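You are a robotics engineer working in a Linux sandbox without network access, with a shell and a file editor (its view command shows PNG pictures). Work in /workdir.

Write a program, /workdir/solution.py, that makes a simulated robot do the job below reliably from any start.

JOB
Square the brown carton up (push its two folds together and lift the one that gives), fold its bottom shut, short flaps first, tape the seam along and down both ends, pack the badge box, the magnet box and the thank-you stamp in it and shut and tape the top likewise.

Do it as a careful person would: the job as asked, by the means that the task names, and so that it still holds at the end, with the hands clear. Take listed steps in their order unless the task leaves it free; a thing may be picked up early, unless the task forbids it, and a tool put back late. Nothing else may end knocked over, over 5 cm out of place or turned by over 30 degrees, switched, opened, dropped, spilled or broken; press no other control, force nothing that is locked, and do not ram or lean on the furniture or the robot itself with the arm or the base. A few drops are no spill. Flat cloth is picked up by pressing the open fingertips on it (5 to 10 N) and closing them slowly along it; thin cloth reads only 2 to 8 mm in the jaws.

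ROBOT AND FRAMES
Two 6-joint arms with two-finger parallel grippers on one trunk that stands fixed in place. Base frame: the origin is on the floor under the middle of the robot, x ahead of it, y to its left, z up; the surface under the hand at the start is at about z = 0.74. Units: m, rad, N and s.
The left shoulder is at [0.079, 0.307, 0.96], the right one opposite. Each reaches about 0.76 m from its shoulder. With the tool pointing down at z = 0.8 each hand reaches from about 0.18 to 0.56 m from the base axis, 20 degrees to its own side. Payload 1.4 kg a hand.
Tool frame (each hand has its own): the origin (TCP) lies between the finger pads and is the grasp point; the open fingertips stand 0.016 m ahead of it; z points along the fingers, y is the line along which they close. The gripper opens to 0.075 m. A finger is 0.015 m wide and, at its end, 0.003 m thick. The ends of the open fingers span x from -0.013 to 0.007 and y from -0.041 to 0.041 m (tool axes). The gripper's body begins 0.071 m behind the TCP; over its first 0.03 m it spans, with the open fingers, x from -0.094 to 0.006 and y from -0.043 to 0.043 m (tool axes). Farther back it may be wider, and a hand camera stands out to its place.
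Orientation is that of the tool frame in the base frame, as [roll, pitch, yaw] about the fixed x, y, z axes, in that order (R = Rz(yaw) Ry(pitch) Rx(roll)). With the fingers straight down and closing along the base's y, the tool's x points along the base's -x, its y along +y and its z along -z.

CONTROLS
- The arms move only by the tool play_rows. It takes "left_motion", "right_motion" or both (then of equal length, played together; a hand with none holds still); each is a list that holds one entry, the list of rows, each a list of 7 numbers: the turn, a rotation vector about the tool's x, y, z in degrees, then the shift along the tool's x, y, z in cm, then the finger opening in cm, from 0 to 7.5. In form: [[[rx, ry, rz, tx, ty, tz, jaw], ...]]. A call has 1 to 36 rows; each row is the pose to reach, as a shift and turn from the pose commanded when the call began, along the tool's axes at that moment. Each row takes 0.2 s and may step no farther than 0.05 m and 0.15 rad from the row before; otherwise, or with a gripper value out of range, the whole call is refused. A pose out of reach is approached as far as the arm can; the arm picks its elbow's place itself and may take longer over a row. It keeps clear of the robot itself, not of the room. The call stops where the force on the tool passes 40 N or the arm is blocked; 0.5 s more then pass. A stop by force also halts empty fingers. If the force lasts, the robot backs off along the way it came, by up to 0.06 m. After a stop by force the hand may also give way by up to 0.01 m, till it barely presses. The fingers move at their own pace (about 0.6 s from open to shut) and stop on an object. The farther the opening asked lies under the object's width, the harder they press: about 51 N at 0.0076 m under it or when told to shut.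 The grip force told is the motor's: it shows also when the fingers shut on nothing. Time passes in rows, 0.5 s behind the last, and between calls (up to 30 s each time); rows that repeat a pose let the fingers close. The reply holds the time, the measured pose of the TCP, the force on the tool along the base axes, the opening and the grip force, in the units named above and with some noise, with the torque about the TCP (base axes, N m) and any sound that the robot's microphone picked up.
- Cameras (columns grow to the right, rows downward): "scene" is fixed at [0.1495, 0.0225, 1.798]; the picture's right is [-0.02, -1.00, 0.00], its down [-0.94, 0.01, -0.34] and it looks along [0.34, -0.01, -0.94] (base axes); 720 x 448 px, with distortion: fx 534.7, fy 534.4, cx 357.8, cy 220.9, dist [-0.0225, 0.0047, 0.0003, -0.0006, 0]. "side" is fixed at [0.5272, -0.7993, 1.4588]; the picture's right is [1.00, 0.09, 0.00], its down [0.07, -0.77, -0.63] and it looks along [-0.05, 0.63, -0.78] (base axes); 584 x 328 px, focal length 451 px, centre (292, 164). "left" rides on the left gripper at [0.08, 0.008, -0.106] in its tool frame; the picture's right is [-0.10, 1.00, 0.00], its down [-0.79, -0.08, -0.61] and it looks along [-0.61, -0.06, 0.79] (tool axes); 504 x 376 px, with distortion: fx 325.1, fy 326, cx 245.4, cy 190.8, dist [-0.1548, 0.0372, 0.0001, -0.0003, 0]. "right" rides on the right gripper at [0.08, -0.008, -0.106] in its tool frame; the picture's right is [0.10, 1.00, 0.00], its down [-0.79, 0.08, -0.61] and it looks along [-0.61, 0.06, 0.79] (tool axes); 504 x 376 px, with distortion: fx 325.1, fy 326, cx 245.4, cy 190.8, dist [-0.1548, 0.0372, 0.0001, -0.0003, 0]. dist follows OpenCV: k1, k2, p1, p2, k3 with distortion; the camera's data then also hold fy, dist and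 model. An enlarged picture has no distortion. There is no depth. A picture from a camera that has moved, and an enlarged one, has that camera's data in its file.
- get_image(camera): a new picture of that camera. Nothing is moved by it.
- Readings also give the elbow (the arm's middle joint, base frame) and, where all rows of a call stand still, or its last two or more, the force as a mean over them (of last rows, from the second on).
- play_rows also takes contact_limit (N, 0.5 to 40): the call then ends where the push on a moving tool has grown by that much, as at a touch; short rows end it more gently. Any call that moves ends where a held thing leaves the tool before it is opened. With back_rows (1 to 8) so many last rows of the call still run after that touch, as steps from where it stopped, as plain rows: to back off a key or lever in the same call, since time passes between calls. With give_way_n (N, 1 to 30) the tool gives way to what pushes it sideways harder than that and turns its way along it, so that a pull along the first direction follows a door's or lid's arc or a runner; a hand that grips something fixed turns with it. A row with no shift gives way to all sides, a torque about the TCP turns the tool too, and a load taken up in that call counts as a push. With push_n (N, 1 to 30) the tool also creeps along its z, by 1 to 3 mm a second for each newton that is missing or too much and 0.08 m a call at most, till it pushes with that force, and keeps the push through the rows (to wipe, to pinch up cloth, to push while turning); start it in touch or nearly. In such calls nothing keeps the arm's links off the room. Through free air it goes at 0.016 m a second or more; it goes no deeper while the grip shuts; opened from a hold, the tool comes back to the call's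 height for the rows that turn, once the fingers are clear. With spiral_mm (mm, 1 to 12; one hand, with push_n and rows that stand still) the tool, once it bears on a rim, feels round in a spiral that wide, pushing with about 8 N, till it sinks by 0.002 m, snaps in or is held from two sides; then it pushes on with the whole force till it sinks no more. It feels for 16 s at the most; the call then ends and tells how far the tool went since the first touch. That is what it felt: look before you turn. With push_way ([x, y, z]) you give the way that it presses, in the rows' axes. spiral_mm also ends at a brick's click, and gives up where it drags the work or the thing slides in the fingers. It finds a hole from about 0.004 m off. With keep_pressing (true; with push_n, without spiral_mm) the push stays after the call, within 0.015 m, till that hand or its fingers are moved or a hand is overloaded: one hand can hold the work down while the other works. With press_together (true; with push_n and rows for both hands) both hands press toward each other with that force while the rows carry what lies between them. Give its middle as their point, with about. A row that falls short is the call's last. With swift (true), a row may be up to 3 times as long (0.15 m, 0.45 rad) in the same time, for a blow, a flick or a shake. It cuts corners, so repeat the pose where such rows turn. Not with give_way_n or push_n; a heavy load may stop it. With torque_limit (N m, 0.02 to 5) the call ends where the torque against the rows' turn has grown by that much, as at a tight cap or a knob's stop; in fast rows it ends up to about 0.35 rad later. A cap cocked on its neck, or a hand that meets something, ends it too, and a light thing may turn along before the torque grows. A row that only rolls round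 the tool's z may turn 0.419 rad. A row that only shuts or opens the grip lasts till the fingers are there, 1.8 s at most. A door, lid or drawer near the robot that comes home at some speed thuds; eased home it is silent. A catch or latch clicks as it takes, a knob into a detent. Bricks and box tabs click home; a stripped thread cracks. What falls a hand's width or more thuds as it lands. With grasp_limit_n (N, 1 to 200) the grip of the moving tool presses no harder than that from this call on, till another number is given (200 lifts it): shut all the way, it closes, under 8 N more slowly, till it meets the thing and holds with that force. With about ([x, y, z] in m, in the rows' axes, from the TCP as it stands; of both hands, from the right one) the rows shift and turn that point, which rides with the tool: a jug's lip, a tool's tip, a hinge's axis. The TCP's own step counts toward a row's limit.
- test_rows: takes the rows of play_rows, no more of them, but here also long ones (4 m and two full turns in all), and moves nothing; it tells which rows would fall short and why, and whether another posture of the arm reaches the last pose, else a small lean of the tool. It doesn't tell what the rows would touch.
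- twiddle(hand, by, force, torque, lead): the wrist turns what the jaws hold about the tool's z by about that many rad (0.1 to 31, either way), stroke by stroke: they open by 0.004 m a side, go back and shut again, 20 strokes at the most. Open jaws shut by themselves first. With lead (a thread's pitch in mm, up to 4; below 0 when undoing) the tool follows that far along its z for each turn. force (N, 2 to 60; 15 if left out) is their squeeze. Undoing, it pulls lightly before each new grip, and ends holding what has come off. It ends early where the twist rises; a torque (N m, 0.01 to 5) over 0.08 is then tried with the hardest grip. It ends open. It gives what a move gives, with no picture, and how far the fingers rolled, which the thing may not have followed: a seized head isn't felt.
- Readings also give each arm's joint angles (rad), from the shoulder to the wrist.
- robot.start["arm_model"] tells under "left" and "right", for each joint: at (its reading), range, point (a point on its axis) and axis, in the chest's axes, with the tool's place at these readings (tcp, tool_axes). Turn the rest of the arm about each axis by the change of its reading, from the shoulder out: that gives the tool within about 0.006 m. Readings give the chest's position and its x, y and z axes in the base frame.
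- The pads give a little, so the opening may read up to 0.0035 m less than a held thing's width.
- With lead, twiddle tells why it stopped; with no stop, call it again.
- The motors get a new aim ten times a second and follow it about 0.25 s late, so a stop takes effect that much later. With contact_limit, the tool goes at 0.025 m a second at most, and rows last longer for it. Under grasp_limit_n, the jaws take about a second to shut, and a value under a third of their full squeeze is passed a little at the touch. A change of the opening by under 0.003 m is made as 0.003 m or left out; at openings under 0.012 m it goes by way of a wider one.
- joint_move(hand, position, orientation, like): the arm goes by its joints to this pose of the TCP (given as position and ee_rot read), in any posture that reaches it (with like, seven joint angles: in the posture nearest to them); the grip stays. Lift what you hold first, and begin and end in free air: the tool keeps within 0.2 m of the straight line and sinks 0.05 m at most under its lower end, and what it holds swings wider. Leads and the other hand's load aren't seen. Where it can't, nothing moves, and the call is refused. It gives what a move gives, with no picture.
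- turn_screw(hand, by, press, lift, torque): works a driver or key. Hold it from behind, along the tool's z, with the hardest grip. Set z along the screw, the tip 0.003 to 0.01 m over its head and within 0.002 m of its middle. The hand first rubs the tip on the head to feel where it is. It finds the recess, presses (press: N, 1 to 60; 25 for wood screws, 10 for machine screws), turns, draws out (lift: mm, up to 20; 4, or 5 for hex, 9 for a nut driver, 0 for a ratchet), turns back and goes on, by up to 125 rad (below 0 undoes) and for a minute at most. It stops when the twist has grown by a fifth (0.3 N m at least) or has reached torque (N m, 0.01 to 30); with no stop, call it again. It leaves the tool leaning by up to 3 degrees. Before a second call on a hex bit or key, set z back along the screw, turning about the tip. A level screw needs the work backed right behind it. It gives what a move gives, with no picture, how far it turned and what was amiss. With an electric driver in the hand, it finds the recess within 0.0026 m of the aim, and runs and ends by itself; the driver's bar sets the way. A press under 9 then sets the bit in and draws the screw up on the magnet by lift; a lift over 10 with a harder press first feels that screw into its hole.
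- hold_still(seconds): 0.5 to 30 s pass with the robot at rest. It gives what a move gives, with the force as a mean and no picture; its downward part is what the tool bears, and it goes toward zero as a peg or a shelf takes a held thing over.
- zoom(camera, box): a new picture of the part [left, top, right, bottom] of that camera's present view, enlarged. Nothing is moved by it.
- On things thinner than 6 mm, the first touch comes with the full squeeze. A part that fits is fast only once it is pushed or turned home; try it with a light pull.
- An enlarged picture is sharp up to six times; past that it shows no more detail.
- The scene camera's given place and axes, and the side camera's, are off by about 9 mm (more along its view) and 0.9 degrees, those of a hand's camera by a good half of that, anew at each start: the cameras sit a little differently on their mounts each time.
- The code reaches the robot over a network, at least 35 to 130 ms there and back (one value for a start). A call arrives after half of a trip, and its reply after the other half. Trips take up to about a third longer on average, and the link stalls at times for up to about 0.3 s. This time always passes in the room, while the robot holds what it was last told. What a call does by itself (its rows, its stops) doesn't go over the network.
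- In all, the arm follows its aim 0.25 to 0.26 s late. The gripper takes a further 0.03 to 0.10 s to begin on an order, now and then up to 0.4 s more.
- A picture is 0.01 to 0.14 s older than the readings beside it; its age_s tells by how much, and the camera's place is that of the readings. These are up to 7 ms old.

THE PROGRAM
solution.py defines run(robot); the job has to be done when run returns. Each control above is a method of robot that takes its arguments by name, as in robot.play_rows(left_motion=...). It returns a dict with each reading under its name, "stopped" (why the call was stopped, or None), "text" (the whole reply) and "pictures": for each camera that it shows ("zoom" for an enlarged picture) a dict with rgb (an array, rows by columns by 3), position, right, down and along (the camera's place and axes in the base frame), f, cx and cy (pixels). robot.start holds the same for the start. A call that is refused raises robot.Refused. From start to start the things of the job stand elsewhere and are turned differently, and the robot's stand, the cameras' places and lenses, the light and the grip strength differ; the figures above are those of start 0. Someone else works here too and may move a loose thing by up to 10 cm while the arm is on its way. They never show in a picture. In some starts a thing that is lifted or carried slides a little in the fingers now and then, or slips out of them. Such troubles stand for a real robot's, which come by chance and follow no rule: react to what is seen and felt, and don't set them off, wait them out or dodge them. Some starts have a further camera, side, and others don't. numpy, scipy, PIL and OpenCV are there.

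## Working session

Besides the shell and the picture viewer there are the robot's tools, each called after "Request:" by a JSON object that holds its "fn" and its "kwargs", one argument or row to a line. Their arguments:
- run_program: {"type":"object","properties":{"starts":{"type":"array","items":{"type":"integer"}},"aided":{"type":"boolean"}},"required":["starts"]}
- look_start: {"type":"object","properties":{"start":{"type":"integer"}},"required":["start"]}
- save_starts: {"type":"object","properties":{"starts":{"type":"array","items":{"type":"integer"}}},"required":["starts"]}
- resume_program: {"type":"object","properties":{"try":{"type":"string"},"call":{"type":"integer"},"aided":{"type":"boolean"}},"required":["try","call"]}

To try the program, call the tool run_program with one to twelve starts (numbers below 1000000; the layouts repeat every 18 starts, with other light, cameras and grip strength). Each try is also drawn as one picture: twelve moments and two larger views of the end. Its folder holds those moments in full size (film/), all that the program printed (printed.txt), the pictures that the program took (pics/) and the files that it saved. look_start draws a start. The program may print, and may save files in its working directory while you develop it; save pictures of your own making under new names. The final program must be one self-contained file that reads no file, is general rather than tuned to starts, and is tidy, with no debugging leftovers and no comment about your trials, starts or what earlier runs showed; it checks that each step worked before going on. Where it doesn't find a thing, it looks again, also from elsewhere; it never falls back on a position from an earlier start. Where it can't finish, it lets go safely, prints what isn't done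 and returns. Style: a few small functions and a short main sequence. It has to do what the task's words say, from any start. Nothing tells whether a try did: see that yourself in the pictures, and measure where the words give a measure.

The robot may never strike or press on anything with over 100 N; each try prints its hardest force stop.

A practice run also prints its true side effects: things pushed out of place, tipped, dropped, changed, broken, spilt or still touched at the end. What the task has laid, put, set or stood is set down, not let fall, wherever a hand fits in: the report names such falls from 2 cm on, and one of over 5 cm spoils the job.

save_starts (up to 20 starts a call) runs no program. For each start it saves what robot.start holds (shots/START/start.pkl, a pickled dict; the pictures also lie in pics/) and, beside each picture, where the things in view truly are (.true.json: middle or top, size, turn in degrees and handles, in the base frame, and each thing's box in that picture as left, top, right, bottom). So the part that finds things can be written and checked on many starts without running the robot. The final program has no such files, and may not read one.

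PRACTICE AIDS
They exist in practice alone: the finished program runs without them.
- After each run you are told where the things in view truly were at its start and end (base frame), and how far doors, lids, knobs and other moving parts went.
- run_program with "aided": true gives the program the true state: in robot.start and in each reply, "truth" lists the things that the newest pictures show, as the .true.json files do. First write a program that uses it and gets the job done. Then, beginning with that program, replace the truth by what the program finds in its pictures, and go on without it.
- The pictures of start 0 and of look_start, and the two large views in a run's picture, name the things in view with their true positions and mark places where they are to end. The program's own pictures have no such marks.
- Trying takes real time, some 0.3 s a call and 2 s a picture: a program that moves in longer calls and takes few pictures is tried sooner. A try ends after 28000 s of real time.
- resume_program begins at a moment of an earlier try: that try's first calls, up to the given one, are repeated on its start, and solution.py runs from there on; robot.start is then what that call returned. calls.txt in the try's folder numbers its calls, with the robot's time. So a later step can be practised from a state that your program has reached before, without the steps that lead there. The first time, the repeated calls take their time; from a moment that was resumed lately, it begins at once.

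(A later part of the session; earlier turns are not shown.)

```bash
cd /workdir && cat src/6_stand.py src/7_fold.py src/8_turn.py src/8_u_pack.py src/9_main.py
```

```text
# ---- standing the carton up and moving it

WORK_PLACES = {False: np.array([0.357, -0.032, 17 * DEG]), True: np.array([0.382, -0.04, 19.5 * DEG])}
SAG = 12 * DEG
SQUEEZE = 6


class Box:
    """The standing carton: the middle of its rim, and its directions along and across the seam."""

    def __init__(self, place, rim, flaps=STRAIGHT):
        self.place, self.flaps = place, flaps
        self.c, self.u, self.v = np.array([place[0], place[1], rim]), heading(place[2]), heading(place[2] + np.pi / 2)

    def at(self, u, v, z):
        return self.c + u * self.u + v * self.v + z * Z


def rim_height(upright):
    return TABLE + LONG_WALL + (CARD if upright else FLAP + 0.0005)


def standing_carton(upright):
    """The carton on its closed bottom, or else on its top flaps, which may sway."""
    def shape(x, y, yaw, corner=90 * DEG, sway=0.0, *flaps):
        height = rim_height(upright) - LONG_WALL / 2 - (not upright) * FLAP * (1 - np.cos(sway))
        return carton(np.array([x, y, height]), turn(yaw * Z), corner,
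                      np.full(4, 90 * DEG) if upright else (0, 0, sway, -sway), flaps or STRAIGHT)
    return shape


def find_box(rig):
    """Measures the standing carton and its flaps."""
    (x, y, yaw), shape = rig.places['carton'], standing_carton(rig.upright)
    rig.rest()
    view = rig.overview(np.array([x, y, TABLE + 0.1]), 0.55)
    rest = np.radians([90, 0, *rig.flaps])
    guess = np.r_[search(view, lambda *place: shape(*place, *rest), 'brown', np.array([x, y]), 0.13,
                         yaw + np.arange(-32, 33, 4) * DEG)[1], rest]
    evidence = view.mask('brown') - view.mask('table')
    for flap in (7, 8, 7, 8, None):
        found = fit([view], shape, 'brown', guess, [0.02, 0.02, 0.1, 0.1, 0.05, 0.1, 0.1, 0.2, 0.2])
        guesses = [np.r_[found.x[:3], rest[:4], found.x[7:]] for _ in range(11)]
        for guess, angle in zip(guesses, range(-10, 91, 10) if flap else ()):
            guess[flap] = angle * DEG
        guess = max(guesses, key=lambda x: (paint(evidence.shape, view.project(shape(*x))) * evidence).sum())
    note('box', found.x, found.seen, found.matched)  #dev
    check(found.seen > 0.25 and found.matched > 0.6, 'the carton does not stand as it should')
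    rig.places['carton'], rig.flaps[2:] = found.x[:3], found.x[7:] / DEG
    return Box(found.x[:3], rim_height(rig.upright))


def follow_box(rig, box):
    """Measures the shut carton again while the hands are on it."""
    guess = np.r_[box.c[:2], box.place[2], 90 * DEG, 0, np.radians([95, 95, 90, 90])]
    found = fit([rig.overview(box.c, 0.5)], standing_carton(rig.upright), 'brown', guess,
                [0.015, 0.012, 0.04, 0.03, 0.1] + [0.01] * 4, (0.035, 0.025, 0.015, 0.008, 0.004, 0.003))
    note('box', found.x, found.seen, found.matched)  #dev
    return Box(found.x[:3], box.c[2]) if found.seen > 0.22 and found.matched > 0.8 else box


def stand(rig):
    """Tips the carton up onto its top flaps by a bottom flap, and turns it lengthwise."""
    arm, place, goal = rig.right, find_lying(rig, 90 * DEG), WORK_PLACES[False]
    held = np.array([-LONG_WALL / 2 - 0.058, 0, (WIDTH + CARD) / 2])
    foot = np.array([LONG_WALL / 2 + FLAP, 0, -WIDTH / 2 - CARD])
    start = on_table(place) + turn(place[2] * Z) @ held

    def standing(sag=0.0, lift=0.0):
        R = turn(goal[2] * Z) @ turn(sag * X)
        hinge = Box(goal, rim_height(False)).at(0, -(WIDTH + CARD) / 2, lift)
        return Aim(hinge + 0.058 * R[:, 2], R @ frame(lean(X, 22), Y))

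    def tipped(share):
        yaw, pitch = place[2] + (goal[2] - 90 * DEG - place[2]) * share ** 1.5, (28 + 62 * share) * DEG
        height = (turn(pitch * Y) @ (held - foot))[2] + min(0.022, 0.1 * share)
        return Aim(on_table(start + (standing(SAG).p - start) * [share ** 2, share, 0], height),
                   turn(yaw * Z) @ turn((pitch + SAG * share) * Y) @ frame(heading(22 * DEG), -Z))

    pinch = Aim(on_table(start, 0.18) + 0.008 * heading(place[2]), tipped(0).R, OPEN)
    before = pinch._replace(p=pinch.p - 0.055 * pinch.R[:, 2] * [1, 1, 0])
    rig.travel({arm: before._replace(p=before.p + 0.12 * Z)})
    rig.go(arm, before, pinch, step=0.02)
    rig.grip([arm], 0)
    check(arm.gap > 0.001, 'the flap is not in the fingers')
    rig.go(arm, *map(tipped, np.linspace(0, 1, 13)[1:]), standing(SAG, 0.022), step=0.015, swing=0.07, hold=0)
    rig.go(arm, standing(SAG, 0.004), standing(), step=0.006, swing=0.05)
    rig.grip([arm], 0.03)
    rig.shift({arm: 0.05 * Z})
    rig.places['carton'] = goal


def carry(rig, poses):
    """Squeezes the long walls between the sides of the shut fingertips, about which the carton can swing.

    Each pose on the way gives the x, y, yaw and height of the point between the hands, and their lean forwards."""
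    def hands(pose, force=0.0, gap=0.0, up=0.0):
        v, leg = heading(pose[2] + np.pi / 2), {}
        for arm in rig.arms:
            side = arm.side * v
            point = on_table(pose, pose[3] + up) + (WIDTH / 2 + CARD + 0.002 + gap) * side
            leg[arm] = touch(point, turn(-pose[4] * DEG * v) @ frame(lean(-side, 36), v), -force * side, 0)
        return leg

    first, last = poses[0], poses[-1]
    rig.travel(hands(first, 0, 0.07, 0.04))
    rig.move([hands(first, 0, 0.03), hands(first, 0, 0.008)], step=0.02)
    rig.settle(rig.arms)
    rig.move([hands(first, 2), hands(first, SQUEEZE)], rows=3)
    try:
        check(abs(norm(rig.left.point() - rig.right.point()) - WIDTH - 0.01) < 0.014, 'the carton is not between the hands')
        rig.move([hands(pose, SQUEEZE) for pose in poses[1:]], step=0.008, swing=0.07, hold=2)
    finally:
        rig.move([hands(last, 2), hands(last, 0, 0.005)], rows=2, hold=0)
    rig.move([hands(last, 0, 0.03), hands(last, 0, 0.07, 0.04)], hold=0)
    rig.places['carton'] = np.array(last[:3])


def bring_to_work_place(rig, slack=1.0):
    """Slides the standing carton to where both arms can work on it."""
    goal, height = WORK_PLACES[rig.upright], rim_height(rig.upright) - TABLE - 0.03
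    for left in range(4, -1, -1):
        box = find_box(rig)
        if (np.abs(box.place - goal) < slack * np.array([0.01, 0.01, 2.5 * DEG]) * (1 + 0.5 * (left < 2))).all():
            return box
        check(left, 'the carton could not be brought to its place')
        carry(rig, [(*place, height, 25) for place in np.linspace(box.place, goal, 3)])


# ---- folding the flaps

def fold_short_flaps(rig):
    """Bends both short flaps in and pinches them against their walls, so that they stay down."""
    box = bring_to_work_place(rig)

    def hands(inward, height, torque=0.0, jaw=0.055):
        """The inner fingertips, so far in from the short walls and above the rim."""
        tip, leg = np.interp(height, [-0.026, 0.055, 0.095], [24, 35, 47]), {}
        for arm in rig.arms:
            out, side = arm.side * box.u, arm.side * box.v
            point = box.c + (0.1375 - inward) * out + (height - 0.003) * Z + 0.002 * side
            push = -torque / (inward ** 2 + height ** 2) * (height * out + inward * Z)
            leg[arm] = touch(point, frame(lean(-side, tip), cross(side, Z)), push, jaw)
        return leg

    path = [hands(-0.003, 0.055), hands(0.02, 0.052, 0.24), hands(0.035, 0.04, 0.33), hands(0.04, 0.02, 0.33),
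            hands(0.04, 0, 0.33), hands(0.036, -0.026, 0.33), hands(0.044, -0.026, 0.17)]
    rig.travel(hands(-0.025, 0.095))
    rig.move([hands(-0.025, 0.055)])
    rig.move(path, step=0.01)
    for jaw in (0.013, 0.055) * 2:
        with suppress(Trouble):
            rig.grip(rig.arms, jaw, rows=4)
    rig.move([hands(0.036, 0.03), hands(0.02, 0.095)], hold=0)
    rig.flaps[:2] = 95, 95


def crease_long_flap(rig, box, arm, other):
    """Presses a long flap flat with one hand, while the other, open, backs the opposite wall."""
    side, edge = arm.side * box.v, TIP - 0.009 * X
    hinge, brace = box.c + WIDTH / 2 * side, box.c - (WIDTH / 2 + CARD) * side - 0.01 * Z

    def normal(angle):
        return side * np.cos(angle * DEG) + Z * np.sin(angle * DEG)

    def hands(angle, torque=0.0, off=0.0, up=0.0):
        push = -torque / 0.058 * normal(angle - 8)
        point = hinge + 0.061 * normal(angle + 90) + (0.005 + off) * normal(angle) + up * Z
        return {arm: touch(point, frame(lean(-side, 18) + 0.3 * box.u, cross(side, Z)), push, 0, edge),
                other: touch(brace - off * side + up * Z, frame(lean(side, 50), cross(Z, side)), -(push @ side) * side,
                             OPEN, edge)}

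    rig.travel(hands(0, 0, 0.035, 0.04))
    rig.move([hands(0, 0, 0.025), hands(0, 0, 0.008)], step=0.02, hold=0)
    angle, torque = 0, 0.35
    for _ in range(14):
        goal, before = min(max(angle, 0) + 18, 92), angle
        rig.move([hands(goal, torque)], step=0.008, rows=2)
        lever = arm.point(edge) - hinge - (other.point(edge) - brace) @ side * side
        angle = (np.arctan2(-lever @ side, lever[2]) + 0.005 / norm(lever)) / DEG
        note('long', round(goal), round(torque, 2), round(angle), round(1000 * norm(lever - lever @ box.u * box.u)))  #dev
        if angle > 88 or angle > 80 and angle < before + 1.5 and torque > 0.6:
            break
        torque = np.clip(torque + 0.015 * (goal - angle) + 0.05 * (goal == 92), 0.3, 0.9)
    rig.move([hands(min(angle, 70), 0.2, 0.002), hands(min(angle, 45), 0, 0.006), hands(min(angle, 25), 0, 0.025)],
             step=0.02, hold=0)
    check(78 < angle < 104, 'a long flap did not fold')


def fold_long_flaps(rig):
    """Creases both long flaps, so that they stay bent in far enough for one hand to press them shut."""
    for flap, arm, other, slack in ((2, rig.left, rig.right, 1), (3, rig.right, rig.left, 1.6)):
        crease_long_flap(rig, bring_to_work_place(rig, slack), arm, other)
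        rig.flaps[flap] = 45


# ---- turning the carton over

HALF_SIZE = np.array([LENGTH / 2 + CARD, (FLAP + LONG_WALL + CARD) / 2])


def carton_on_end(x, y, yaw, corner=90 * DEG):
    """The carton on a short wall; yaw points from its closed bottom to its open top."""
    centre = np.array([x, y, TABLE + HALF_SIZE[0]]) - (FLAP - CARD) / 2 * heading(yaw)
    R = turn(yaw * Z) @ turn(-90 * DEG * Y) @ turn((90 * DEG - corner) * Z)
    return carton(centre, R, corner, STRAIGHT, np.full(4, 90 * DEG))


def find_stance(rig):
    """Whether the carton stands on end, and its x, y and yaw."""
    rig.rest()
    x, y, yaw = rig.places['carton']
    view, fits = rig.overview(np.array([x, y, TABLE + 0.1]), 0.65), []
    for on_end, shape in enumerate((standing_carton(True), carton_on_end)):
        score, place = search(view, shape, 'brown', np.array([x, y]), 0.16, yaw + np.arange(-40, 41, 4) * DEG)
        found = fit([view], shape, 'brown', np.r_[place, 90 * DEG], [0.02, 0.02, 0.1, 0.1])
        fits.append((2 * score + found.seen, on_end, found))
    _, on_end, found = max(fits)
    note('stance', [(round(s, 2), f.x.round(3), round(f.seen, 2), round(f.matched, 2)) for s, _, f in fits])  #dev
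    check(found.seen > 0.3 and found.matched > 0.7, 'the carton does not stand as it should')
    rig.places['carton'] = found.x[:3]
    return on_end, found.x[:3]


def quarter_turn(rig, place, half, pivot, goal, forwards):
    """Lifts the carton by a pivot, from which it swings a quarter turn towards the robot, and sets it down at goal.

    Its half size, and the pivot's place from its middle, are given forwards and upwards."""
    start, end = place + np.r_[pivot[0] * heading(place[2])[:2], 0], goal - np.r_[pivot[1] * heading(goal[2])[:2], 0]
    top = norm(half + pivot) + 0.012
    carry(rig, [(*start, half[1] + pivot[1], forwards), (*(start + end) / 2, top, 30), (*end, top, 30),
                (*end, half[0] + pivot[0] - 0.004, 30)])
    rig.places['carton'] = goal


def turn_over(rig):
    """Turns the carton over its near end, in two quarter turns."""
    goal = WORK_PLACES[True]
    for _ in range(6):
        on_end, place = find_stance(rig)
        if on_end:
            rig.upright, rig.flaps = True, [0, 0, 0, 0]
            quarter_turn(rig, place, HALF_SIZE[::-1], np.array([0.014, 0]), goal, 0)
        elif rig.upright:
            return
        else:
            quarter_turn(rig, place, HALF_SIZE, np.array([0.075, 0.028]), goal - [0, 0, 12 * DEG], 30)
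    raise Trouble('the carton could not be turned over')


# ---- packing

Slot = namedtuple('Slot', 'item v level lean')
SLOTS = Slot(BADGE, 0.025, 0, 0), Slot(MAGNET, -0.035, 0, 7), Slot(STAMP, 0.023, BADGE.size[2], 0)
FLOOR = TABLE + 2 * CARD + 0.001


def take_upright(rig, item):
    """Takes an item from straight above with the left hand, after laying it within that hand's reach if need be."""
    for _ in range(3):
        arm, place = take(rig, item, upright=True)
        if arm is rig.left and arm.aim.R[2, 2] < -0.999 and abs(arm.aim.R[:, 0] @ heading(place[2])) > 0.99:
            return place
        set_aside(rig, item, arm, place)
    raise Trouble(f'the {item.name} cannot be taken from above')


def way_in(box, slot, height):
    """The aims that lower the hand to a slot. It only just fits in the carton, lengthwise."""
    levels = 0.975, 0.89, 0.835, FLOOR + slot.level + height
    return [Aim(box.at(0.006, share * slot.v, z - box.c[2]), turn(-(slot.lean + more) * DEG * box.u) @ frame(-Z, box.v))
            for z, share, more in zip(levels, (0.5, 0.8, 1, 1), (16, 6, 0, 0))]


def seen_inside(rig, box, item):
    view = rig.overview(box.c, 0.4)
    u, v = np.meshgrid(np.arange(-0.105, 0.105, 0.002), np.arange(-0.072, 0.072, 0.002))
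    area = sample(view.mask(item.colour), view.project(box.at(u[..., None], v[..., None], -0.065))).sum() * 0.002 ** 2
    note('inside', item.name, round(area / item.size[0] / item.size[1], 2))  #dev
    return area > 0.15 * item.size[0] * item.size[1]


def put_in(rig, slot):
    arm, item = rig.left, slot.item
    place = take_upright(rig, item)
    held = arm.aim
    try:
        rig.shift({arm: 0.09 * Z})
        way = way_in(find_box(rig), slot, held.p[2] - TABLE)
        check(arm.ease(way) > -0.15, 'the carton is out of reach')
        rig.travel({arm: way[0]}, hold=1)
        rig.go(arm, *way[1:3], step=0.015)
        rig.settle([arm])
        rig.go(arm, way[3], step=0.008)
        note('in', rig.look(arm) and item.name)  #dev
        check(arm.gap > 0.018, f'the {item.name} slipped from the fingers')
        check(arm.pose()[0][2] < way[3].p[2] + 0.02, f'the {item.name} does not go down into the carton')
    except Trouble:
        rig.withdraw()
        if arm.gap > 0.018:
            rig.travel({arm: Aim(held.p + 0.09 * Z, held.R)})
            rig.go(arm, Aim(held.p + 0.002 * Z, held.R), step=0.012)
            let_go(rig, arm, OPEN)
            rig.places[item.name] = place
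        raise
    rig.grip([arm], item.size[1] + 0.008, grasp_limit_n=200)
    rig.packed.append(item.name)
    rig.go(arm, *way[2::-1], step=0.02, hold=0)


def pack(rig):
    """Sets the two boxes side by side in the carton, and the stamp on top."""
    for slot in SLOTS:
        box = bring_to_work_place(rig)
        if slot.item is not STAMP and seen_inside(rig, box, slot.item):
            rig.packed.append(slot.item.name)
        if slot.item.name not in rig.packed:
            put_in(rig, slot)

# ---- the job

def back_off(rig):
    """Lets go, and brings both hands up and aside."""
    with suppress(Trouble, rig.robot.Refused):
        rig.grip(rig.arms, OPEN, grasp_limit_n=200)
    rig.withdraw()
    for arm in rig.arms:
        with suppress(rig.robot.Refused):
            rig.swing(arm, arm.home)


def attempt(rig, step, tries=3):
    for _ in range(tries):
        try:
            step(rig)
            return True
        except (Trouble, rig.robot.Refused) as trouble:
            print(f'{step.__name__}: {trouble}')
            note('TROUBLE', step.__name__, trouble)  #dev
            back_off(rig)
    return False


JOB = (('measure the arms and cameras', calibrate),
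       ('make room', clear_table),
       ('lay the carton ready', centre_flat),
       ('square the carton up', square),
       ('stand it bottom up', stand),
       ("fold the bottom's short flaps", fold_short_flaps),
       ("fold the bottom's long flaps", fold_long_flaps),
       ('tape the bottom', tape),
       ('turn the carton over', turn_over),
       ('pack the three things', pack),
       ("fold the top's short flaps", fold_short_flaps),
       ("fold the top's long flaps", fold_long_flaps),
       ('tape the top', tape))


def run(robot):
    rig = Rig(robot)
    for done, (_, step) in enumerate(JOB):
        if not attempt(rig, step):
            print('Not done:', '; '.join(task for task, _ in JOB[done:]))
            return
    print('The carton is packed and taped shut.')
STEPS = 'calibrate clear_table centre_flat square stand fold_short_flaps fold_long_flaps tape turn_over pack fold_short_flaps2 fold_long_flaps2 tape2'.split()  #dev
```

```bash
cd /workdir && cat src/8_tape.py; cat mk.py; cat dev/wrap.py; cat dev/sub.py; cat st.sh l.sh tl.sh fin.py
```

```text
# ---- the tape gun

ROLLER = np.array([0.1415, -0.051, 0.003])
GUN_GRIP = np.array([-0.05, -0.017, 0]), frame(lean(X, 35), Y)
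GUN_PARTS = np.array([cuboid([-0.09, -0.017, 0], np.eye(3), (0.127, 0.021, 0.028))]
                     + [cuboid([0.034, 0.008, 0.002], turn(angle * DEG * Z), (0.106, 0.014, 0.048))
                        for angle in range(0, 180, 15)])


def lying_gun(x, y, yaw):
    return [x, y, TABLE + 0.029] + GUN_PARTS @ turn(yaw * Z).T


def spot_gun(view, near=np.array([0.42, -0.5]), span=0.3):
    return spot(view, lying_gun, 'brown or teal', near, span, np.arange(-90, 91, 6) * DEG)


class Gun:
    """The tape gun in the right hand: its place and turn there, and where it belongs on the table."""

    def __init__(self, rig):
        self.rig, self.arm = rig, rig.right
        self.p, self.R = -GUN_GRIP[0] @ GUN_GRIP[1], GUN_GRIP[1].T
        self.place = reach_for(rig, 'tape gun', self.arm, spot_gun, self.plan)[1]
        rig.grip([self.arm], 0, rows=4, grasp_limit_n=200)
        check(0.015 < self.arm.gap < 0.03, 'the tape gun is not in the fingers')
        self.arm.weight, self.arm.weight_at = 5.0, self.p + self.R @ (0.008 * X)

    def plan(self, place):
        grasp = self.lying(place)
        return self.arm, (Aim(grasp.p - 0.1 * grasp.R[:, 2], grasp.R, OPEN), grasp)

    def lying(self, place, height=0.0):
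        return touch(on_table(place, 0.029 + height), turn(place[2] * Z) @ self.R.T, tip=self.p)

    def roller(self):
        return self.arm.point(self.p + self.R @ ROLLER)

    def over(self, box, u, z, slope, force=ZERO, v=0.0):
        """The aim that has the roller at u and z by the seam, with the handle raised by slope towards the robot."""
        R = turn((box.place[2] - 0.7 * np.clip(u, -0.1, 0.122)) * Z) @ turn(slope * DEG * Y) @ turn(90 * DEG * X)
        return touch(box.at(u, v, z), R @ self.R.T, force, tip=self.p + self.R @ ROLLER)

    def measure(self):
        """Finds how the gun has come to sit in the fingers."""
        p, R = self.arm.pose()

        def held(*x):
            turned = turn(self.R @ x[3:]) @ self.R
            return self.p + self.R @ (GUN_GRIP[0] + x[:3]) - turned @ GUN_GRIP[0], turned

        def shape(*x):
            return p + (held(*x)[0] + GUN_PARTS @ held(*x)[1].T) @ R.T

        found = fit([self.rig.overview(p, 0.45)], shape, 'brown or teal', np.zeros(6),
                    [0.015, 0.001, 0.005, 0.02, 0.08, 0.005], (0.025, 0.02, 0.012, 0.006, 0.004, 0.003), gap=0.005)
        note('held', np.round(found.x * ([1000] * 3 + [1 / DEG] * 3), 1), round(found.seen, 2), round(found.matched, 2))  #dev
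        check(self.arm.gap > 0.015 and found.seen > 0.2 and found.matched > 0.6, 'the tape gun has slipped')
        self.p, self.R = held(*found.x)

    def put_back(self):
        self.rig.travel({self.arm: self.lying(self.place, 0.15)})
        self.rig.go(self.arm, self.lying(self.place, 0.03), step=0.02)
        self.rig.go(self.arm, self.lying(self.place, 0.002), step=0.007)
        self.arm.weight = 0.0
        self.rig.go(self.arm, self.lying(self.place), rows=2)
        let_go(self.rig, self.arm, 0.05)
        self.rig.places['tape gun'] = self.place


# ---- taping

END, TOP, DEPTH = 0.126, 0.013, -0.06


def pressing(box, u, z, force, yaw, tilt):
    """The left hand's open fingers on the top, one each side of the seam."""
    towards = turn(-yaw * DEG * Z) @ box.u
    return touch(box.at(u, 0, z), frame(lean(towards, tilt), cross(Z, towards)), -force * Z, OPEN)


def hold_flaps(rig, box):
    """Presses both long flaps shut near the robot's end, and the carton down on the table."""
    arm, hand = rig.left, partial(pressing, box, -0.04)
    held = arm.easiest(([hand(0.006, force, yaw, tilt) for force in (14, 19, 19)]
                        for tilt in (54, 51, 48, 45, 42) for yaw in (62, 70)), enough=0.02)
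    rig.travel({arm: hand(0.09, 0, 15, 30)})
    rig.go(arm, hand(0.05, 0, 15, 30), step=0.015)
    rig.go(arm, hand(0.032, 3, 15, 32), hand(0.018, 9, 30, 40), *held, step=0.007, swing=0.07, hold=2)
    check(-0.012 < arm.point()[2] - box.c[2] < 0.02, 'the long flaps do not go down')


def leave_flaps(rig, box):
    p, R = rig.left.aim[:2]
    rig.go(rig.left, Aim(p + 0.014 * Z, R), rows=3, hold=0)
    rig.go(rig.left, Aim(p + 0.1 * box.v + 0.02 * Z, R), Aim(p + 0.22 * box.v + 0.08 * (box.u + Z), R), hold=0)


def hold_far_end(rig, box):
    rig.travel({rig.left: pressing(box, 0.04, 0.06, 0, 42, 26)})
    rig.go(rig.left, *(pressing(box, 0.04, z, force, 42, 26) for z, force in ((0.012, 0), (0.003, 4), (0.003, 19))),
           step=0.015, rows=3)


class Taping:
    """Guides the gun's roller round the carton. It rolls freely, so it may not press on the corners."""

    def __init__(self, rig, gun, box):
        self.rig, self.gun, self.box = rig, gun, box
        self.drag, self.miss, self.hand = ZERO, ZERO, None

    def roll(self, u, z, slope, normal=ZERO, force=0.0, tolerance=0.008):
        """Rolls on to u and z, pressing on the face with this normal; the left hand braces the carton against that."""
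        rig, box = self.rig, self.box
        for _ in range(5):
            self.drag = self.drag - (self.drag @ normal) * normal
            leg = {rig.right: self.gun.over(box, u, z, slope, self.drag - force * normal)}
            if self.hand:
                leg[rig.left] = self.hand._replace(wrench=self.hand.wrench + np.r_[force * self.brace, ZERO])
            rig.move([leg], step=0.006 if force else 0.012, swing=0.05, rows=2)
            check(rig.right.gap > 0.015, 'the tape gun has slipped')
            self.miss = box.at(u, 0, z) - self.gun.roller()
            stray = self.miss - (self.miss @ normal) * normal
            self.drag = np.clip(self.drag + 60 * stray, -2.5, 2.5)
            note('gun', self.gun, box, round(1000 * u), round(1000 * z), round(force, 1), np.round([box.u, box.v, Z] @ self.drag, 1))  #dev
            if norm(stray) < tolerance:
                break
        check(norm(stray) < 0.015 and abs(self.miss @ normal) < 0.03, 'the roller does not follow the carton')

    def glide(self, u, z, slope, tolerance=0.012):
        self.drag = 0.5 * self.drag
        self.roll(u, z, slope, tolerance=tolerance)

    def feel(self, way):
        """Takes the face that the roller bears on to be where it is felt."""
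        self.box.c = self.box.c - (self.miss @ way) * way

    def far_wall(self):
        rig, gun, box = self.rig, self.gun, self.box
        rig.go(gun.arm, gun.over(box, 0.09, 0.04, 62), step=0.02, hold=0)
        self.roll(0.09, TOP, 62, Z, 2)
        self.feel(Z)
        rig.go(gun.arm, gun.over(box, 0.09, 0.04, 62), gun.over(box, 0.15, 0.04, 68), gun.over(box, 0.147, DEPTH, 80),
               step=0.02, swing=0.07, hold=0)
        self.hand, self.brace = rig.left.aim, 0.45 * box.u
        self.glide(END + 0.01, DEPTH, 80, 0.005)
        self.roll(END, DEPTH, 80, box.u, 2)
        self.roll(END, DEPTH, 80, box.u, 5)
        self.drag = self.drag + 0.7 * Z
        for z, slope in ((-0.048, 79), (-0.036, 76), (-0.024, 72), (-0.013, 68)):
            self.roll(END, z, slope, box.u, 5, 0.005)
        self.feel(box.u)
        self.glide(END + 0.003, -0.008, 66)
        self.hand = None
        self.glide(END + 0.003, 0.026, 62)
        self.glide(0.1, 0.024, 62, 0.004)
        self.roll(0.1, TOP, 62, Z, 2.5, 0.004)

    def seam(self, start, end):
        for u in np.linspace(start, end, 1 + int((start - end) / 0.012)):
            self.roll(u, TOP, np.interp(u, [-0.1, 0.06], [53, 62]), Z, np.interp(u, [0.03, 0.06], [7, 10]))
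        self.feel(Z)

    def near_wall(self):
        rig, box = self.rig, self.box
        hold_far_end(rig, box)
        self.roll(-0.098, TOP, 52, Z, 6, 0.003)
        self.glide(-0.098, TOP + 0.004, 52)
        self.glide(-END - 0.012, TOP + 0.004, 48, 0.008)
        self.glide(-END - 0.01, -0.014, 42, 0.004)
        self.hand, self.brace = rig.left.aim, -0.45 * box.u
        self.roll(-END, -0.014, 41, -box.u, 2.5, 0.004)
        for z in np.linspace(-0.014, DEPTH, 5):
            self.roll(-END, z, 41, -box.u, 5.5, 0.005)
        self.feel(box.u)

    def cut(self):
        """Tips the gun until the blade cuts, and takes it away."""
        rig, gun, box = self.rig, self.gun, self.box
        rig.heard.clear()
        for slope in (48, 53, 58, 63):
            self.roll(-END - 0.0008 * (slope - 46), DEPTH, slope, -box.u, 5, 0.014)
            if 'snap' in ' '.join(rig.heard):
                break
        rig.move([{rig.left: self.hand, gun.arm: gun.over(box, -0.148, DEPTH, slope)}], step=0.006, rows=3, hold=0)
        rig.move([{rig.left: Aim(self.hand.p + 0.01 * Z, self.hand.R), gun.arm: gun.over(box, -0.15, -0.01, 57)},
                  {rig.left: Aim(self.hand.p + 0.06 * Z, self.hand.R), gun.arm: gun.over(box, -0.145, 0.04, 60)}],
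                 step=0.02, hold=0)


def lay_tape(rig, gun):
    rig.go(gun.arm, gun.lying(gun.place, 0.03), gun.lying(gun.place, 0.15), step=0.02, hold=0)
    box = find_box(rig)
    hold_flaps(rig, box)
    box = follow_box(rig, box)
    rig.travel({gun.arm: gun.over(box, 0.09, 0.08, 55, v=-0.1)}, hold=2)
    gun.measure()
    taping = Taping(rig, gun, box)
    taping.far_wall()
    taping.seam(0.1, 0.075)
    rig.flaps[2:] = 90, 90
    leave_flaps(rig, box)
    taping.box = follow_box(rig, taping.box)
    taping.seam(0.062, -0.09)
    taping.box = follow_box(rig, taping.box)
    taping.near_wall()
    taping.cut()
    rig.rest()


def bare_length(view, box, start, end):
    """How much of the line from start to end looks like the card beside it, and so has no tape on it."""
    line = np.linspace(start, end, int(norm(end - start) / 0.002))[:, None]
    colours = np.dstack([view.warm, 2 * view.green, 0.7 * np.log(view.light)]).astype(np.float32)
    middle, *sides = (np.median(sample(colours, view.project(line + np.outer(np.linspace(v - 0.01, v + 0.01, 9), box.v))), 1)
                      for v in (0, 0.05, -0.05))
    contrast = np.linalg.norm(np.maximum(middle - sides, [-np.inf, -np.inf, 0]), axis=2).min(0)
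    return 0.002 * (contrast < 0.08).sum()


def check_tape(rig):
    """Looks at the seam from above, and at each end with a hand's camera."""
    box = find_box(rig)
    bare = [bare_length(rig.overview(box.c, 0.35), box, box.at(-0.106, 0, 0), box.at(0.106, 0, 0))]
    walls = {arm: box.at(arm.side * (LENGTH / 2 + CARD), 0, 0) for arm in rig.arms}
    rig.travel({arm: gaze(wall - 0.03 * Z, box.at(arm.side * 0.21, arm.side * 0.15, 0.11), 30)
                for arm, wall in walls.items()}, hold=1)
    bare += [bare_length(rig.look(arm), box, wall - 0.008 * Z, wall - 0.044 * Z) for arm, wall in walls.items()]
    rig.rest()
    note('bare', np.round(bare, 3))  #dev
    check(max(bare) < 0.007, 'the tape has a gap')


def tape(rig):
    """Tapes the far end, the seam and the near end in one run, and puts the gun back."""
    gun = Gun(rig)
    try:
        lay_tape(rig, gun)
    except (Trouble, rig.robot.Refused):
        rig.withdraw()
        raise
    finally:
        gun.put_back()
    check_tape(rig)
#!/usr/bin/env python3
# mk.py [-r RUN[_startN] STEP] [-s "steps"] [-t tries] [extra files]
import sys,glob,pickle,os,argparse
a=argparse.ArgumentParser(); a.add_argument('-r',nargs=2); a.add_argument('-s'); a.add_argument('-u'); a.add_argument('-t',type=int); a.add_argument('files',nargs='*'); a=a.parse_args()
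src=''.join(open(f).read() for f in sorted(glob.glob('src/*.py'))+['dev/wrap.py']+a.files)
if a.s: src+='\nSTEPS=%r\n'%a.s.split()
if a.u: src+='\nSTEPS=STEPS[:STEPS.index(%r)+1]\n'%a.u
if a.t: src+='\nTRIES=%d\n'%a.t
if a.r:
    r,*st=a.r[0].split(':'); d=glob.glob('runs/%03d_start%s'%(int(r),st[0] if st else '*'))[0]; n,b=pickle.load(open(d+'/snaps.pkl','rb'))[a.r[1]]; src+='\nRESUME=%r\n'%b; print(os.path.basename(d),'call',n)
compile(src,'s','exec'); open('solution.py','w').write(src)

import pickle,inspect,traceback,sys
np.set_printoptions(precision=3,suppress=True,linewidth=220)
_LOG=open('log.txt','w'); D=dict(n=0,T={},gauge=np.zeros(3),gp=np.zeros(3),pics=[],notes=[],t=0); RIG=None
def log(*a): print(*a,file=_LOG,flush=True)
def mm(v): return '['+' '.join(str(int(round(1000*x))) for x in v)+']'
def ii(v): return '['+' '.join(str(int(round(x))) for x in v)+']'
def mine(p): return D['gp']+[*D['gauge'][:2],0]+turn(D['gauge'][2]*Z)@(np.array(p)-D['gp'])
def true_flat(T):
    P=[];Q=[]
    for k,q in(('c',(-0.075,0)),('c back wall',(0.075,0)),('c back top flap',(0.075,0.0888)),('c back bottom flap',(0.075,-0.0888)),('c front top flap',(-0.075,0.0888)),('c front bottom flap',(-0.075,-0.0888))):
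        if k in T: P.append(T[k]['centre'][:2]); Q.append((q[1],-q[0]))
    P=np.array(P);Q=np.array(Q); zp=(P-P.mean(0))@[1,1j]; zq=(Q-Q.mean(0))@[1,1j]; yaw=np.angle((zp*zq.conj()).sum())
    return np.array((*(P.mean(0)-turn(yaw*Z)[:2,:2]@Q.mean(0)),yaw))
def true_box(T=None):
    T=T or D['T']; H2=np.array(T['c right wall']['pivot']); H4=np.array(T['c left wall']['pivot']); a=-unit(T['c left wall']['axis']); u=unit(next(T[k]['axis'] for k in('c front top flap','c back top flap','c front bottom flap','c back bottom flap','zz') if k in T or k=='zz')); G=turn(D['gauge'][2]*Z)
    return mine((H2+H4)/2),G@a,G@u
def box_line():
    T=D['T']
    try:
        C,a,u=true_box(); f=lambda e:'/'.join(str(int(round(T[f'c {w} {e} flap']['now']))) if f'c {w} {e} flap' in T else '?' for w in('left','right','front','back'))
        return f"C{mm(C)} el{np.degrees(np.arcsin(a[2])):.0f} az{wrap(np.arctan2(u[1],u[0]),np.pi)/DEG:.0f} W{T['c left wall']['now']:.0f} B{f('bottom')} T{f('top')}"
    except KeyError: return ''
class Proxy:
    def __init__(s,robot): s.r=robot; s.Refused=robot.Refused; s.start=robot.start; s.see(robot.start)
    def see(s,r):
        D['fresh']={t['name'].replace('brown carton','c').strip():t for t in r.get('truth',[])}; D['T'].update(D['fresh']); D['t']=r.get('time',D['t'])
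    def __getattr__(s,name):
        def call(**k):
            r=getattr(s.r,name)(**k); D['n']+=1; s.see(r); D['r']=r
            who=[f.function for f in inspect.stack(0)[1:9] if f.function not in('send','move','go','travel','grip','shift','swing','settle','look','overview','attempt','f','run','<lambda>','<module>')]; D['who']=who[0] if who else ''
            if name in('get_image','zoom'): log(f"#{D['n']} pic {k['camera']} {D['who']}")
            else: D['pending']=name
            return r
        return call
_take=Rig.take_in
def take_in(s,r):
    _take(s,r)
    if D.pop('pending',None) and s.left.aim:
        t=f"#{D['n']} {D['t']:.0f}s {D['who']}"
        for a in s.arms:
            if norm(a.aim.p-a.home.p)>0.01:
                p,R=a.pose(); t+=f" |{a.name[0]}{mm(a.point())} e{mm(p-a.aim.p)}{norm(turn_of(R.T@a.aim.R))/DEG:.0f}d F{ii(r[a.name+'_ft_force'])} g{a.gap*1000:.0f}"
        log(t,box_line(),*[f'{k}:{v}' for k,v in r.items() if k=='heard' or k=='stopped' and v or 'reach' in k or 'leant' in k])
Rig.take_in=take_in
def _wrap_view(fn):
    def f(s,*a,**k):
        v=fn(s,*a,**k); D['pics'].append(dict(n=D['n'],p=v.p,R=v.R,table=v.table,T=dict(D['T']),fresh=list(D['fresh']),who=D['who'],arms=[x.pose() for x in s.arms],gauge=(D['gauge'],D['gp']))); return v
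    return f
Rig.look=_wrap_view(Rig.look); Rig.overview=_wrap_view(Rig.overview)
def gun_true(gun):
    from scipy.optimize import least_squares
    G=D['T']['teal tape gun']; c=np.array(G['centre']); Gz=turn(D['gauge'][2]*Z); R0=Gz.T@gun.arm.pose()[1]@gun.R
    def res(w):
        R=turn(w)@R0; return np.r_[(R@[-0.0935,-0.017,0]-np.array(G['handles'][0])+c)/0.0005,wrap(np.arctan2(R[1,0],R[0,0])/DEG-G['yaw'],180)/0.3,(np.arccos(R[2,2])/DEG-G['tilt'])/0.3,w/0.3]
    return mine(c),Gz@turn(least_squares(res,np.zeros(3)).x)@R0
def true_rim():
    C,a,u=true_box(); u=unit(u*[1,1,0]); u=u*np.sign(u[0]); return C+a*np.sign(a[2])*LONG_WALL/2,np.array([u,cross(Z,u),Z])
def note(kind,*a,**k):
    T=D['T']
    try:
        if not T: log('  '+kind,*[x for x in a if not isinstance(x,Fit)])
        elif kind=='cal':
            F=a[0]; log('  cal seen %.2f matched %.2f'%(F.seen,F.matched),'z',np.round(F.x[9:]/np.r_[ARM_DOUBT,ARM_DOUBT],1).tolist().__repr__().replace(', ',' '))
            tf=true_flat(T); D['gauge']=F.x[:3]-tf; D['gp']=np.r_[tf[:2],0]; log('  gauge',np.round(D['gauge']*[1000,1000,1/DEG],1))
        elif kind=='item' and a[1] is not None: t=T[a[0].replace('tape','teal tape')]; log('  item',a[0],mm(a[1][:2]),'err',mm(a[1][:2]-mine(t['centre'])[:2]),round(wrap((a[1][2]-D['gauge'][2])/DEG-t['yaw'],180)))
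        elif kind=='flat': tf=true_flat(T); log('  flat',np.round(a[0]*[1000,1000,1/DEG],1),'err',mm(a[0][:2]-mine([*tf[:2],0])[:2]),round(wrap(a[0][2]-D['gauge'][2]-tf[2])/DEG,1))
        elif kind=='lying': log('  lying',np.round(a[0]*[1000,1000,1/DEG,1/DEG],1),round(a[1],2),a[2],'true',box_line())
        elif kind=='gun':
            gun,box=a[:2]; c,R=gun_true(gun); p,Rt=gun.arm.pose(); Rg=Rt@gun.R; C,A=true_rim(); P=c+R@ROLLER
            log('  gun',*a[2:],'in hand',mm(Rg.T@(c+R@GUN_GRIP[0]-p-Rt@gun.p-Rg@GUN_GRIP[0])),np.round(turn_of(Rg.T@R)/DEG,1),'roller true',mm(A@(P-C)),'read',mm(np.array([box.u,box.v,Z])@(gun.roller()-box.c)),'al',round(np.arcsin(-R[2,0])/DEG))
        elif kind=='box': log('  box',mm(a[0][:2]),ii(a[0][2:]/DEG),round(a[1],2),round(a[2],2),'true',box_line())
        else: log('  '+kind,*a)
    except KeyError: log('  '+kind,*a)
def run(robot):
    global RIG
    P=Proxy(robot); first=0
    if 'RESUME' in globals():
        d,state,name=pickle.loads(RESUME); D.update(d); D['pics']=[]; rig=Rig.__new__(Rig); rig.robot=P; rig.left,rig.right=rig.arms=Arm('left',1),Arm('right',-1)
        for a,st in zip(rig.arms,state.pop('arms')): a.__dict__.update(st); a.aim=Aim(*a.aim)
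        v=View.__new__(View); v.__dict__.update(state.pop('scene')); v.warm=np.zeros(v.warm); rig.scene=v; rig.upright=False; rig.packed=[]; rig.flaps=[95,95,0,0] if name.startswith('fold_long_flaps') else [0,0,0,0]; rig.__dict__.update(state); first=STEPS.index(name) if name in STEPS else 0
    else: rig=Rig(P)
    RIG=rig; snaps={}
    def snap(name):
        st={k:v for k,v in rig.__dict__.items() if k not in('robot','left','right','arms','scene','heard')}; st['heard']=[]
        st['arms']=[{**{k:v for k,v in a.__dict__.items() if k!='home'},'aim':tuple(a.aim)} for a in rig.arms]
        st['scene']={**{k:getattr(rig.scene,k) for k in('K','p','R','given','table','arm')},'warm':rig.scene.warm.shape}
        snaps[name]=(D['n'],pickle.dumps(({k:D[k] for k in('n','T','gauge','gp','t')},st,name))); pickle.dump(snaps,open('snaps.pkl','wb')); pickle.dump(D['pics'],open('pics.pkl','wb'))
    try:
        for name in STEPS[first:]:
            snap(name); log(f"== {name} #{D['n']} {D['t']:.0f}s",box_line())
            if not attempt(rig,globals()[name.rstrip('0123456789')],globals().get('TRIES',3)): log('== FAILED',name); break
        else: snap('end'); log(f"== end #{D['n']} {D['t']:.0f}s",box_line())
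    except Exception: log('== CRASH',traceback.format_exc())
    pickle.dump(D['pics'],open('pics.pkl','wb'))
def sub(f,a,b):
    import glob
    f=glob.glob('/workdir/src/%s*.py'%f)[0] if len(str(f))<3 else f
    s=open(f).read(); assert s.count(a)==1,(f,a,s.count(a)); open(f,'w').write(s.replace(a,b))
def cutsub(f,a,b,new):
    import glob
    f=glob.glob('/workdir/src/%s*.py'%f)[0] if len(str(f))<3 else f
    s=open(f).read(); assert s.count(a)==1,(f,a,s.count(a)); i=s.index(a); j=s.index(b,i+1) if b else len(s); open(f,'w').write(s[:i]+new+s[j:])
# status of the runs of the last batch: st.sh [first run number]
for d in runs/*; do n=$(basename $d | cut -d_ -f1); if [ $((10#$n)) -ge ${1} ] && [ -f $d/log.txt ]; then echo "$(basename $d): $(grep -E "TROUBLE|FAILED|CRASH|== end|bare|Error" $d/log.txt | sed 's/  TROUBLE/T/; s/ el.* az/ az/' | cut -c1-150 | tr '\n' ';')"; fi; done
n=$(ls runs | cut -d_ -f1 | sort -n | tail -1)
for d in runs/${n}_*; do if [ $d/log.txt -nt solution.py ]; then echo $d; grep -v "${2:-^zzz}" $d/log.txt | tail -${1:-80} | cut -c1-210; else echo "old $d"; fi; done
# tape log: tl.sh RUN START [step]
d=runs/$(printf %03d $1)_start$2; sed -n "/== ${3:-tape}/,\$p" $d/log.txt | awk '/ roll \|/{h=""; if(match($0,/heard.*/)) h=substr($0,RSTART+6); if(match($0,/stopped.*/)) h=h substr($0,RSTART); match($0,/C\[.*T[-0-9\/?]*/); c=substr($0,RSTART,RLENGTH); sub(/ el.* az/," ",c); sub(/ W.*/,"",c); if(c==lc) c=""; else lc=c; n=$1; next} /^  gun/{sub(/in hand.*roller true/,"T"); sub(/read /,"R"); sub(/  gun /,""); sub(/\[[^]]*\] T/,"T"); print n,$0,c,h; next} /pic |rest|put_back|let_go|withdraw|back_off|reach_for|__init|lay_tape/{next} {print}' | sed 's/ el-*[0-9]*//; s/ W[0-9]* B/ B/; s/ T[-0-9\/?]*$//' | cut -c1-170
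#!/usr/bin/env python3
import glob,re
src=''.join(open(f).read().strip('\n')+'\n\n\n' for f in sorted(glob.glob('src/*.py')))
src='\n'.join(l for l in src.split('\n') if not l.rstrip().endswith('#dev'))
src=re.sub(r'\n{4,}','\n\n\n',src).rstrip('\n')+'\n'
compile(src,'s','exec'); assert 'note(' not in src
open('solution.py','w').write(src); print(src.count('\n'),'lines')
```

```bash
cd /workdir && cat /tmp/a.py; cat dev/fake.py dev/tb.py dev/off2.py; cat m.py; ls runs | tail -15; ./st.sh 90
```

```text
exec(open('dev/fake.py').read()); exec(open('dev/tb.py').read())
R={}
def note(k,*a): R['a']=a
for st in (0,1,2,3,17):
    last=None; out=[]
    for f in views(f'90:{st}','find_box'):
        e=f[1]; C,yaw,up,fl=tb(e)
        key=(up,tuple(np.round(np.array(fl)/10)),round(yaw*5))
        if key==last: continue
        last=key; v=getview(f); s=''
        for g in ([0 if a<10 else 45 if a<70 else 90 for a in fl[2:]],[45,45],[90,90]):
            rig=Fake(up); rig.overview=lambda *a:v; rig.places['carton']=np.r_[C[:2]+0.01,yaw+0.03]; rig.flaps=[95*(fl[0]>45)]*2+g
            try: find_box(rig)
            except Trouble: pass
            x,seen,_=R['a']; ok=np.abs(x[7:]/DEG-fl[2:]).max()<7 and norm(x[:2]-C[:2])<0.005
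            s+=' ok' if ok else f" | {np.round(x[7:]/DEG).astype(int)} e{np.round(1000*(x[:2]-C[:2])).astype(int)}{wrap(x[2]-yaw,np.pi)/DEG:.0f} {seen:.2f}"
        if s!=' ok'*3: print(st,e['n'],'up' if up else '  ',np.round(fl[2:]).astype(int),s)
exec(open('dev/off2.py').read())
def note(*a,**k): pass
class Fake(Rig):
    def __init__(s,up=False):
        s.left,s.right=s.arms=Arm('left',1),Arm('right',-1); s.rec=[]; s.upright=up; s.flaps=[0]*4; s.places={}; s.heard=[]
        for a in s.arms: s.put(a,a.home); a.gap=0.022
    def put(s,a,aim): a.aim=aim; a.read=a.motors(aim)[0]
    def move(s,legs,**k):
        for leg in legs:
            for a,aim in leg.items(): s.put(a,aim); s.rec.append((s.tag,a,aim,a.motors(aim)))
    tag=''
    def grip(s,*a,**k): pass
    def settle(s,*a,**k): pass
    def overview(s,*a): return None
def fake_gun(rig,off=0.0):
    g=Gun.__new__(Gun); g.rig,g.arm=rig,rig.right; g.p,g.R=-(GUN_GRIP[0]-[off,0,0])@GUN_GRIP[1],GUN_GRIP[1].T
    g.arm.weight,g.arm.weight_at=5.0,g.p+g.R@(0.008*X); return g
def tb(e):
    T=e['T']; g,gp=e['gauge']; G=turn(g[2]*Z); mine=lambda p: gp+[*g[:2],0]+G@(np.array(p)-gp)
    C=mine((np.array(T['c right wall']['pivot'])+T['c left wall']['pivot'])/2); u=G@unit(next(T[k]['axis'] for k in('c front top flap','c back top flap','c front bottom flap') if k in T)); up=C[2]<0.83
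    return C,wrap(np.arctan2(u[1],u[0]),np.pi),up,[T.get(f'c {w} {"top" if up else "bottom"} flap',{}).get('now',-99) for w in('left','right','front','back')]
import glob,os,json,pickle,sys,time
if os.path.exists('/workdir/v/m.png'): os.remove('/workdir/v/m.png')
for f in sorted(glob.glob('/workdir/src/[0-8]_*.py')): exec(compile(open(f).read(),f,'exec'))
np.set_printoptions(precision=3,suppress=True,linewidth=200)
def loadpic(f):
    c=json.load(open(f[:-4]+'.json')); c['rgb']=np.ascontiguousarray(cv2.imread(f)[...,::-1]); return c
def mkview(f,table=None):
    c=loadpic(f); v=View(c,table); v.rgb=cv2.undistort(c['rgb'],v.K,np.array(c['dist'],float)) if c.get('dist') else c['rgb']; return v
def draw(v,B,pose=None,scale=1,full=False,col=(255,0,0),im=None):
    im=cv2.resize(v.rgb,None,fx=scale,fy=scale) if im is None else im
    if B is None: return im
    if full:
        for b in v.project(B,pose):
            for i,j in EDGES: cv2.line(im,*[tuple(np.clip(np.round((b[k]+0.5)*scale-0.5),-9999,9999).astype(int).tolist()) for k in(i,j)],col,1)
    else:
        for q in outline(v,B,pose,0.005)[1]: cv2.circle(im,tuple(np.round((q+0.5)*scale-0.5).astype(int).tolist()),1,col,-1)
    return im
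def sheet(ims,cols,w,out='/workdir/v/m.png',ar=0.72):
    h=int(w*ar); S=np.zeros((h*((len(ims)+cols-1)//cols),w*cols,3),np.uint8)
    for i,im in enumerate(ims):
        k=min(w/im.shape[1],h/im.shape[0]); im=cv2.resize(im,None,fx=k,fy=k,interpolation=cv2.INTER_AREA)[:h,:w]; S[i//cols*h:i//cols*h+im.shape[0],i%cols*w:i%cols*w+im.shape[1]]=im
    cv2.imwrite(out,S[...,::-1])
def true_flat(T):
    P=[];Q=[]
    for k,q in(('c',(-0.075,0)),('c back wall',(0.075,0)),('c left wall',(-0.11,0)),('c back top flap',(0.075,0.0888)),('c back bottom flap',(0.075,-0.0888)),('c front top flap',(-0.075,0.0888)),('c front bottom flap',(-0.075,-0.0888)),('c left top flap',(-0.11,0.085)),('c left bottom flap',(-0.11,-0.085))):
        if k in T: P.append(T[k]['centre'][:2]); Q.append((q[1],-q[0]))
    P=np.array(P);Q=np.array(Q); zp=(P-P.mean(0))@[1,1j]; zq=(Q-Q.mean(0))@[1,1j]; yaw=np.angle((zp*zq.conj()).sum())
    return np.array((*(P.mean(0)-turn(yaw*Z)[:2,:2]@Q.mean(0)),yaw))
LAY=pickle.load(open('/workdir/dev/lay.pkl','rb'))
def rundir(r):
    r,*st=str(r).split(':'); return glob.glob('/workdir/runs/%03d_start%s'%(int(r),st[0] if st else '*'))[0]
def views(r,who=None,cam=None):
    d=rundir(r); P=pickle.load(open(d+'/pics.pkl','rb'))
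    fs=sorted([f for f in glob.glob(d+'/pics/*.png') if not os.path.basename(f).startswith('000')],key=lambda f:int(os.path.basename(f).split('_')[0]))[-len(P):]
    out=[]
    for f,e in zip(fs,P):
        if (who is None or e['who'] in who.split()) and (cam is None or any(f.endswith(c+'.png') for c in cam.split())): out.append((f,e))
    return out
def getview(fe):
    f,e=fe; v=mkview(f,e['table']); v.p,v.R=e['p'],e['R']; v.e=e; v.name=f"#{e['n']} {os.path.basename(f)[:-4]}"; return v
def masks(v,colour='brown'): return (np.dstack([v.mask(colour),v.mask('table')*0.4,v.mask('table')])*255).astype(np.uint8)
def label(im,t): im=im.copy(); cv2.putText(im,t,(4,im.shape[1]//22),0,im.shape[1]/700,(255,255,0),max(1,im.shape[1]//400)); return im
#!/usr/bin/env python3
# montage: m.py [-r run] [-c cols] [-w width] [-s start] [-e end] [-k pattern]
import sys,glob,os,argparse
from PIL import Image,ImageDraw
a=argparse.ArgumentParser(); a.add_argument('-r',default=None); a.add_argument('-c',type=int,default=3); a.add_argument('-w',type=int,default=500)
a.add_argument('-s',type=int,default=0); a.add_argument('-e',type=int,default=None); a.add_argument('-k',default=''); a.add_argument('-o',default='v/m.png'); a.add_argument('-d',default='pics'); a.add_argument('-i',default=None); a.add_argument('-t',type=int,default=1)
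a=a.parse_args()
runs=sorted(glob.glob('runs/*'),key=lambda s:int(os.path.basename(s).split('_')[0]))
d=runs[-1] if a.r is None else [r for r in runs if int(os.path.basename(r).split('_')[0])==int(a.r)][0]
fs=[f for f in glob.glob(f'{d}/{a.d}/*.png') if not os.path.basename(f).startswith('000_') and any(k in os.path.basename(f) for k in a.k.split(','))]
def key(f):
    b=os.path.basename(f).split('_')[0]
    return (int(b) if b.isdigit() else 0,f)
fs.sort(key=key)
fs=fs[a.s:a.e:a.t] if a.i is None else [fs[int(i)] for i in a.i.split(',')]
h=int(a.w*0.66); n=len(fs); rows=(n+a.c-1)//a.c
W=Image.new('RGB',(a.w*min(a.c,n),h*rows))
for i,f in enumerate(fs):
    im=Image.open(f).convert('RGB'); k=min(a.w/im.width,h/im.height); im=im.resize((int(im.width*k),int(im.height*k)),Image.LANCZOS)
    ImageDraw.Draw(im).text((3,3),os.path.basename(f)[:-4],fill=(255,255,0))
    W.paste(im,((i%a.c)*a.w,(i//a.c)*h))
W.save(a.o); print(d,n,W.size)
083_start5
084_start5
085_start5
086_start5
087_start5
088_start5
089_start5
090_start0
090_start1
090_start17
090_start2
090_start3
090_start4
091_start4
092_start4
090_start0: T clear_table stopped in row 6 (left hand): the held thing left the tool; the commanded pose is now the measured one;T square the folds did not give;  bare [0.206 0.036 0.036];T tape the tape has a gap;T tape the roller does not follow the carton;T tape the carton does not stand as it should;== FAILED tape;
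090_start1: T centre_flat the flat carton could not be brought between the arms;  bare [0. 0. 0.];T pack the badge box is not in the fingers;  bare [0. 0. 0.];== end #559 914s C[387 -45 792] az19 W87 B93/90/90/90 T98/98/90/90;
090_start17: T clear_table left hand out of reach, approached as far as the arm can;T fold_long_flaps a long flap did not fold;T tape stopped in row 6 (right hand): the held thing left the tool; the commanded pose is now the measured one;T tape the tape gun has slipped;T tape the tape gun has slipped;== FAILED tape;
090_start2: T fold_long_flaps a long flap did not fold;T tape the roller does not follow the carton;T tape the roller does not follow the carton;T tape the roller does not follow the carton;== FAILED tape;
090_start3: T clear_table the badge box could not be taken;T tape the tape gun is nowhere to be seen;T tape the tape gun is nowhere to be seen;T tape the tape gun is nowhere to be seen;== FAILED tape;
090_start4: T clear_table the thank-you stamp is not in the fingers;T square the folds did not give;T square the folds did not give;T square the folds did not give;== FAILED square;
091_start4: == end #118 156s ;
092_start4: == end #117 155s C[395 -65 756] az-85 W9 B0/0/0/0 T0/0/0/0;
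```

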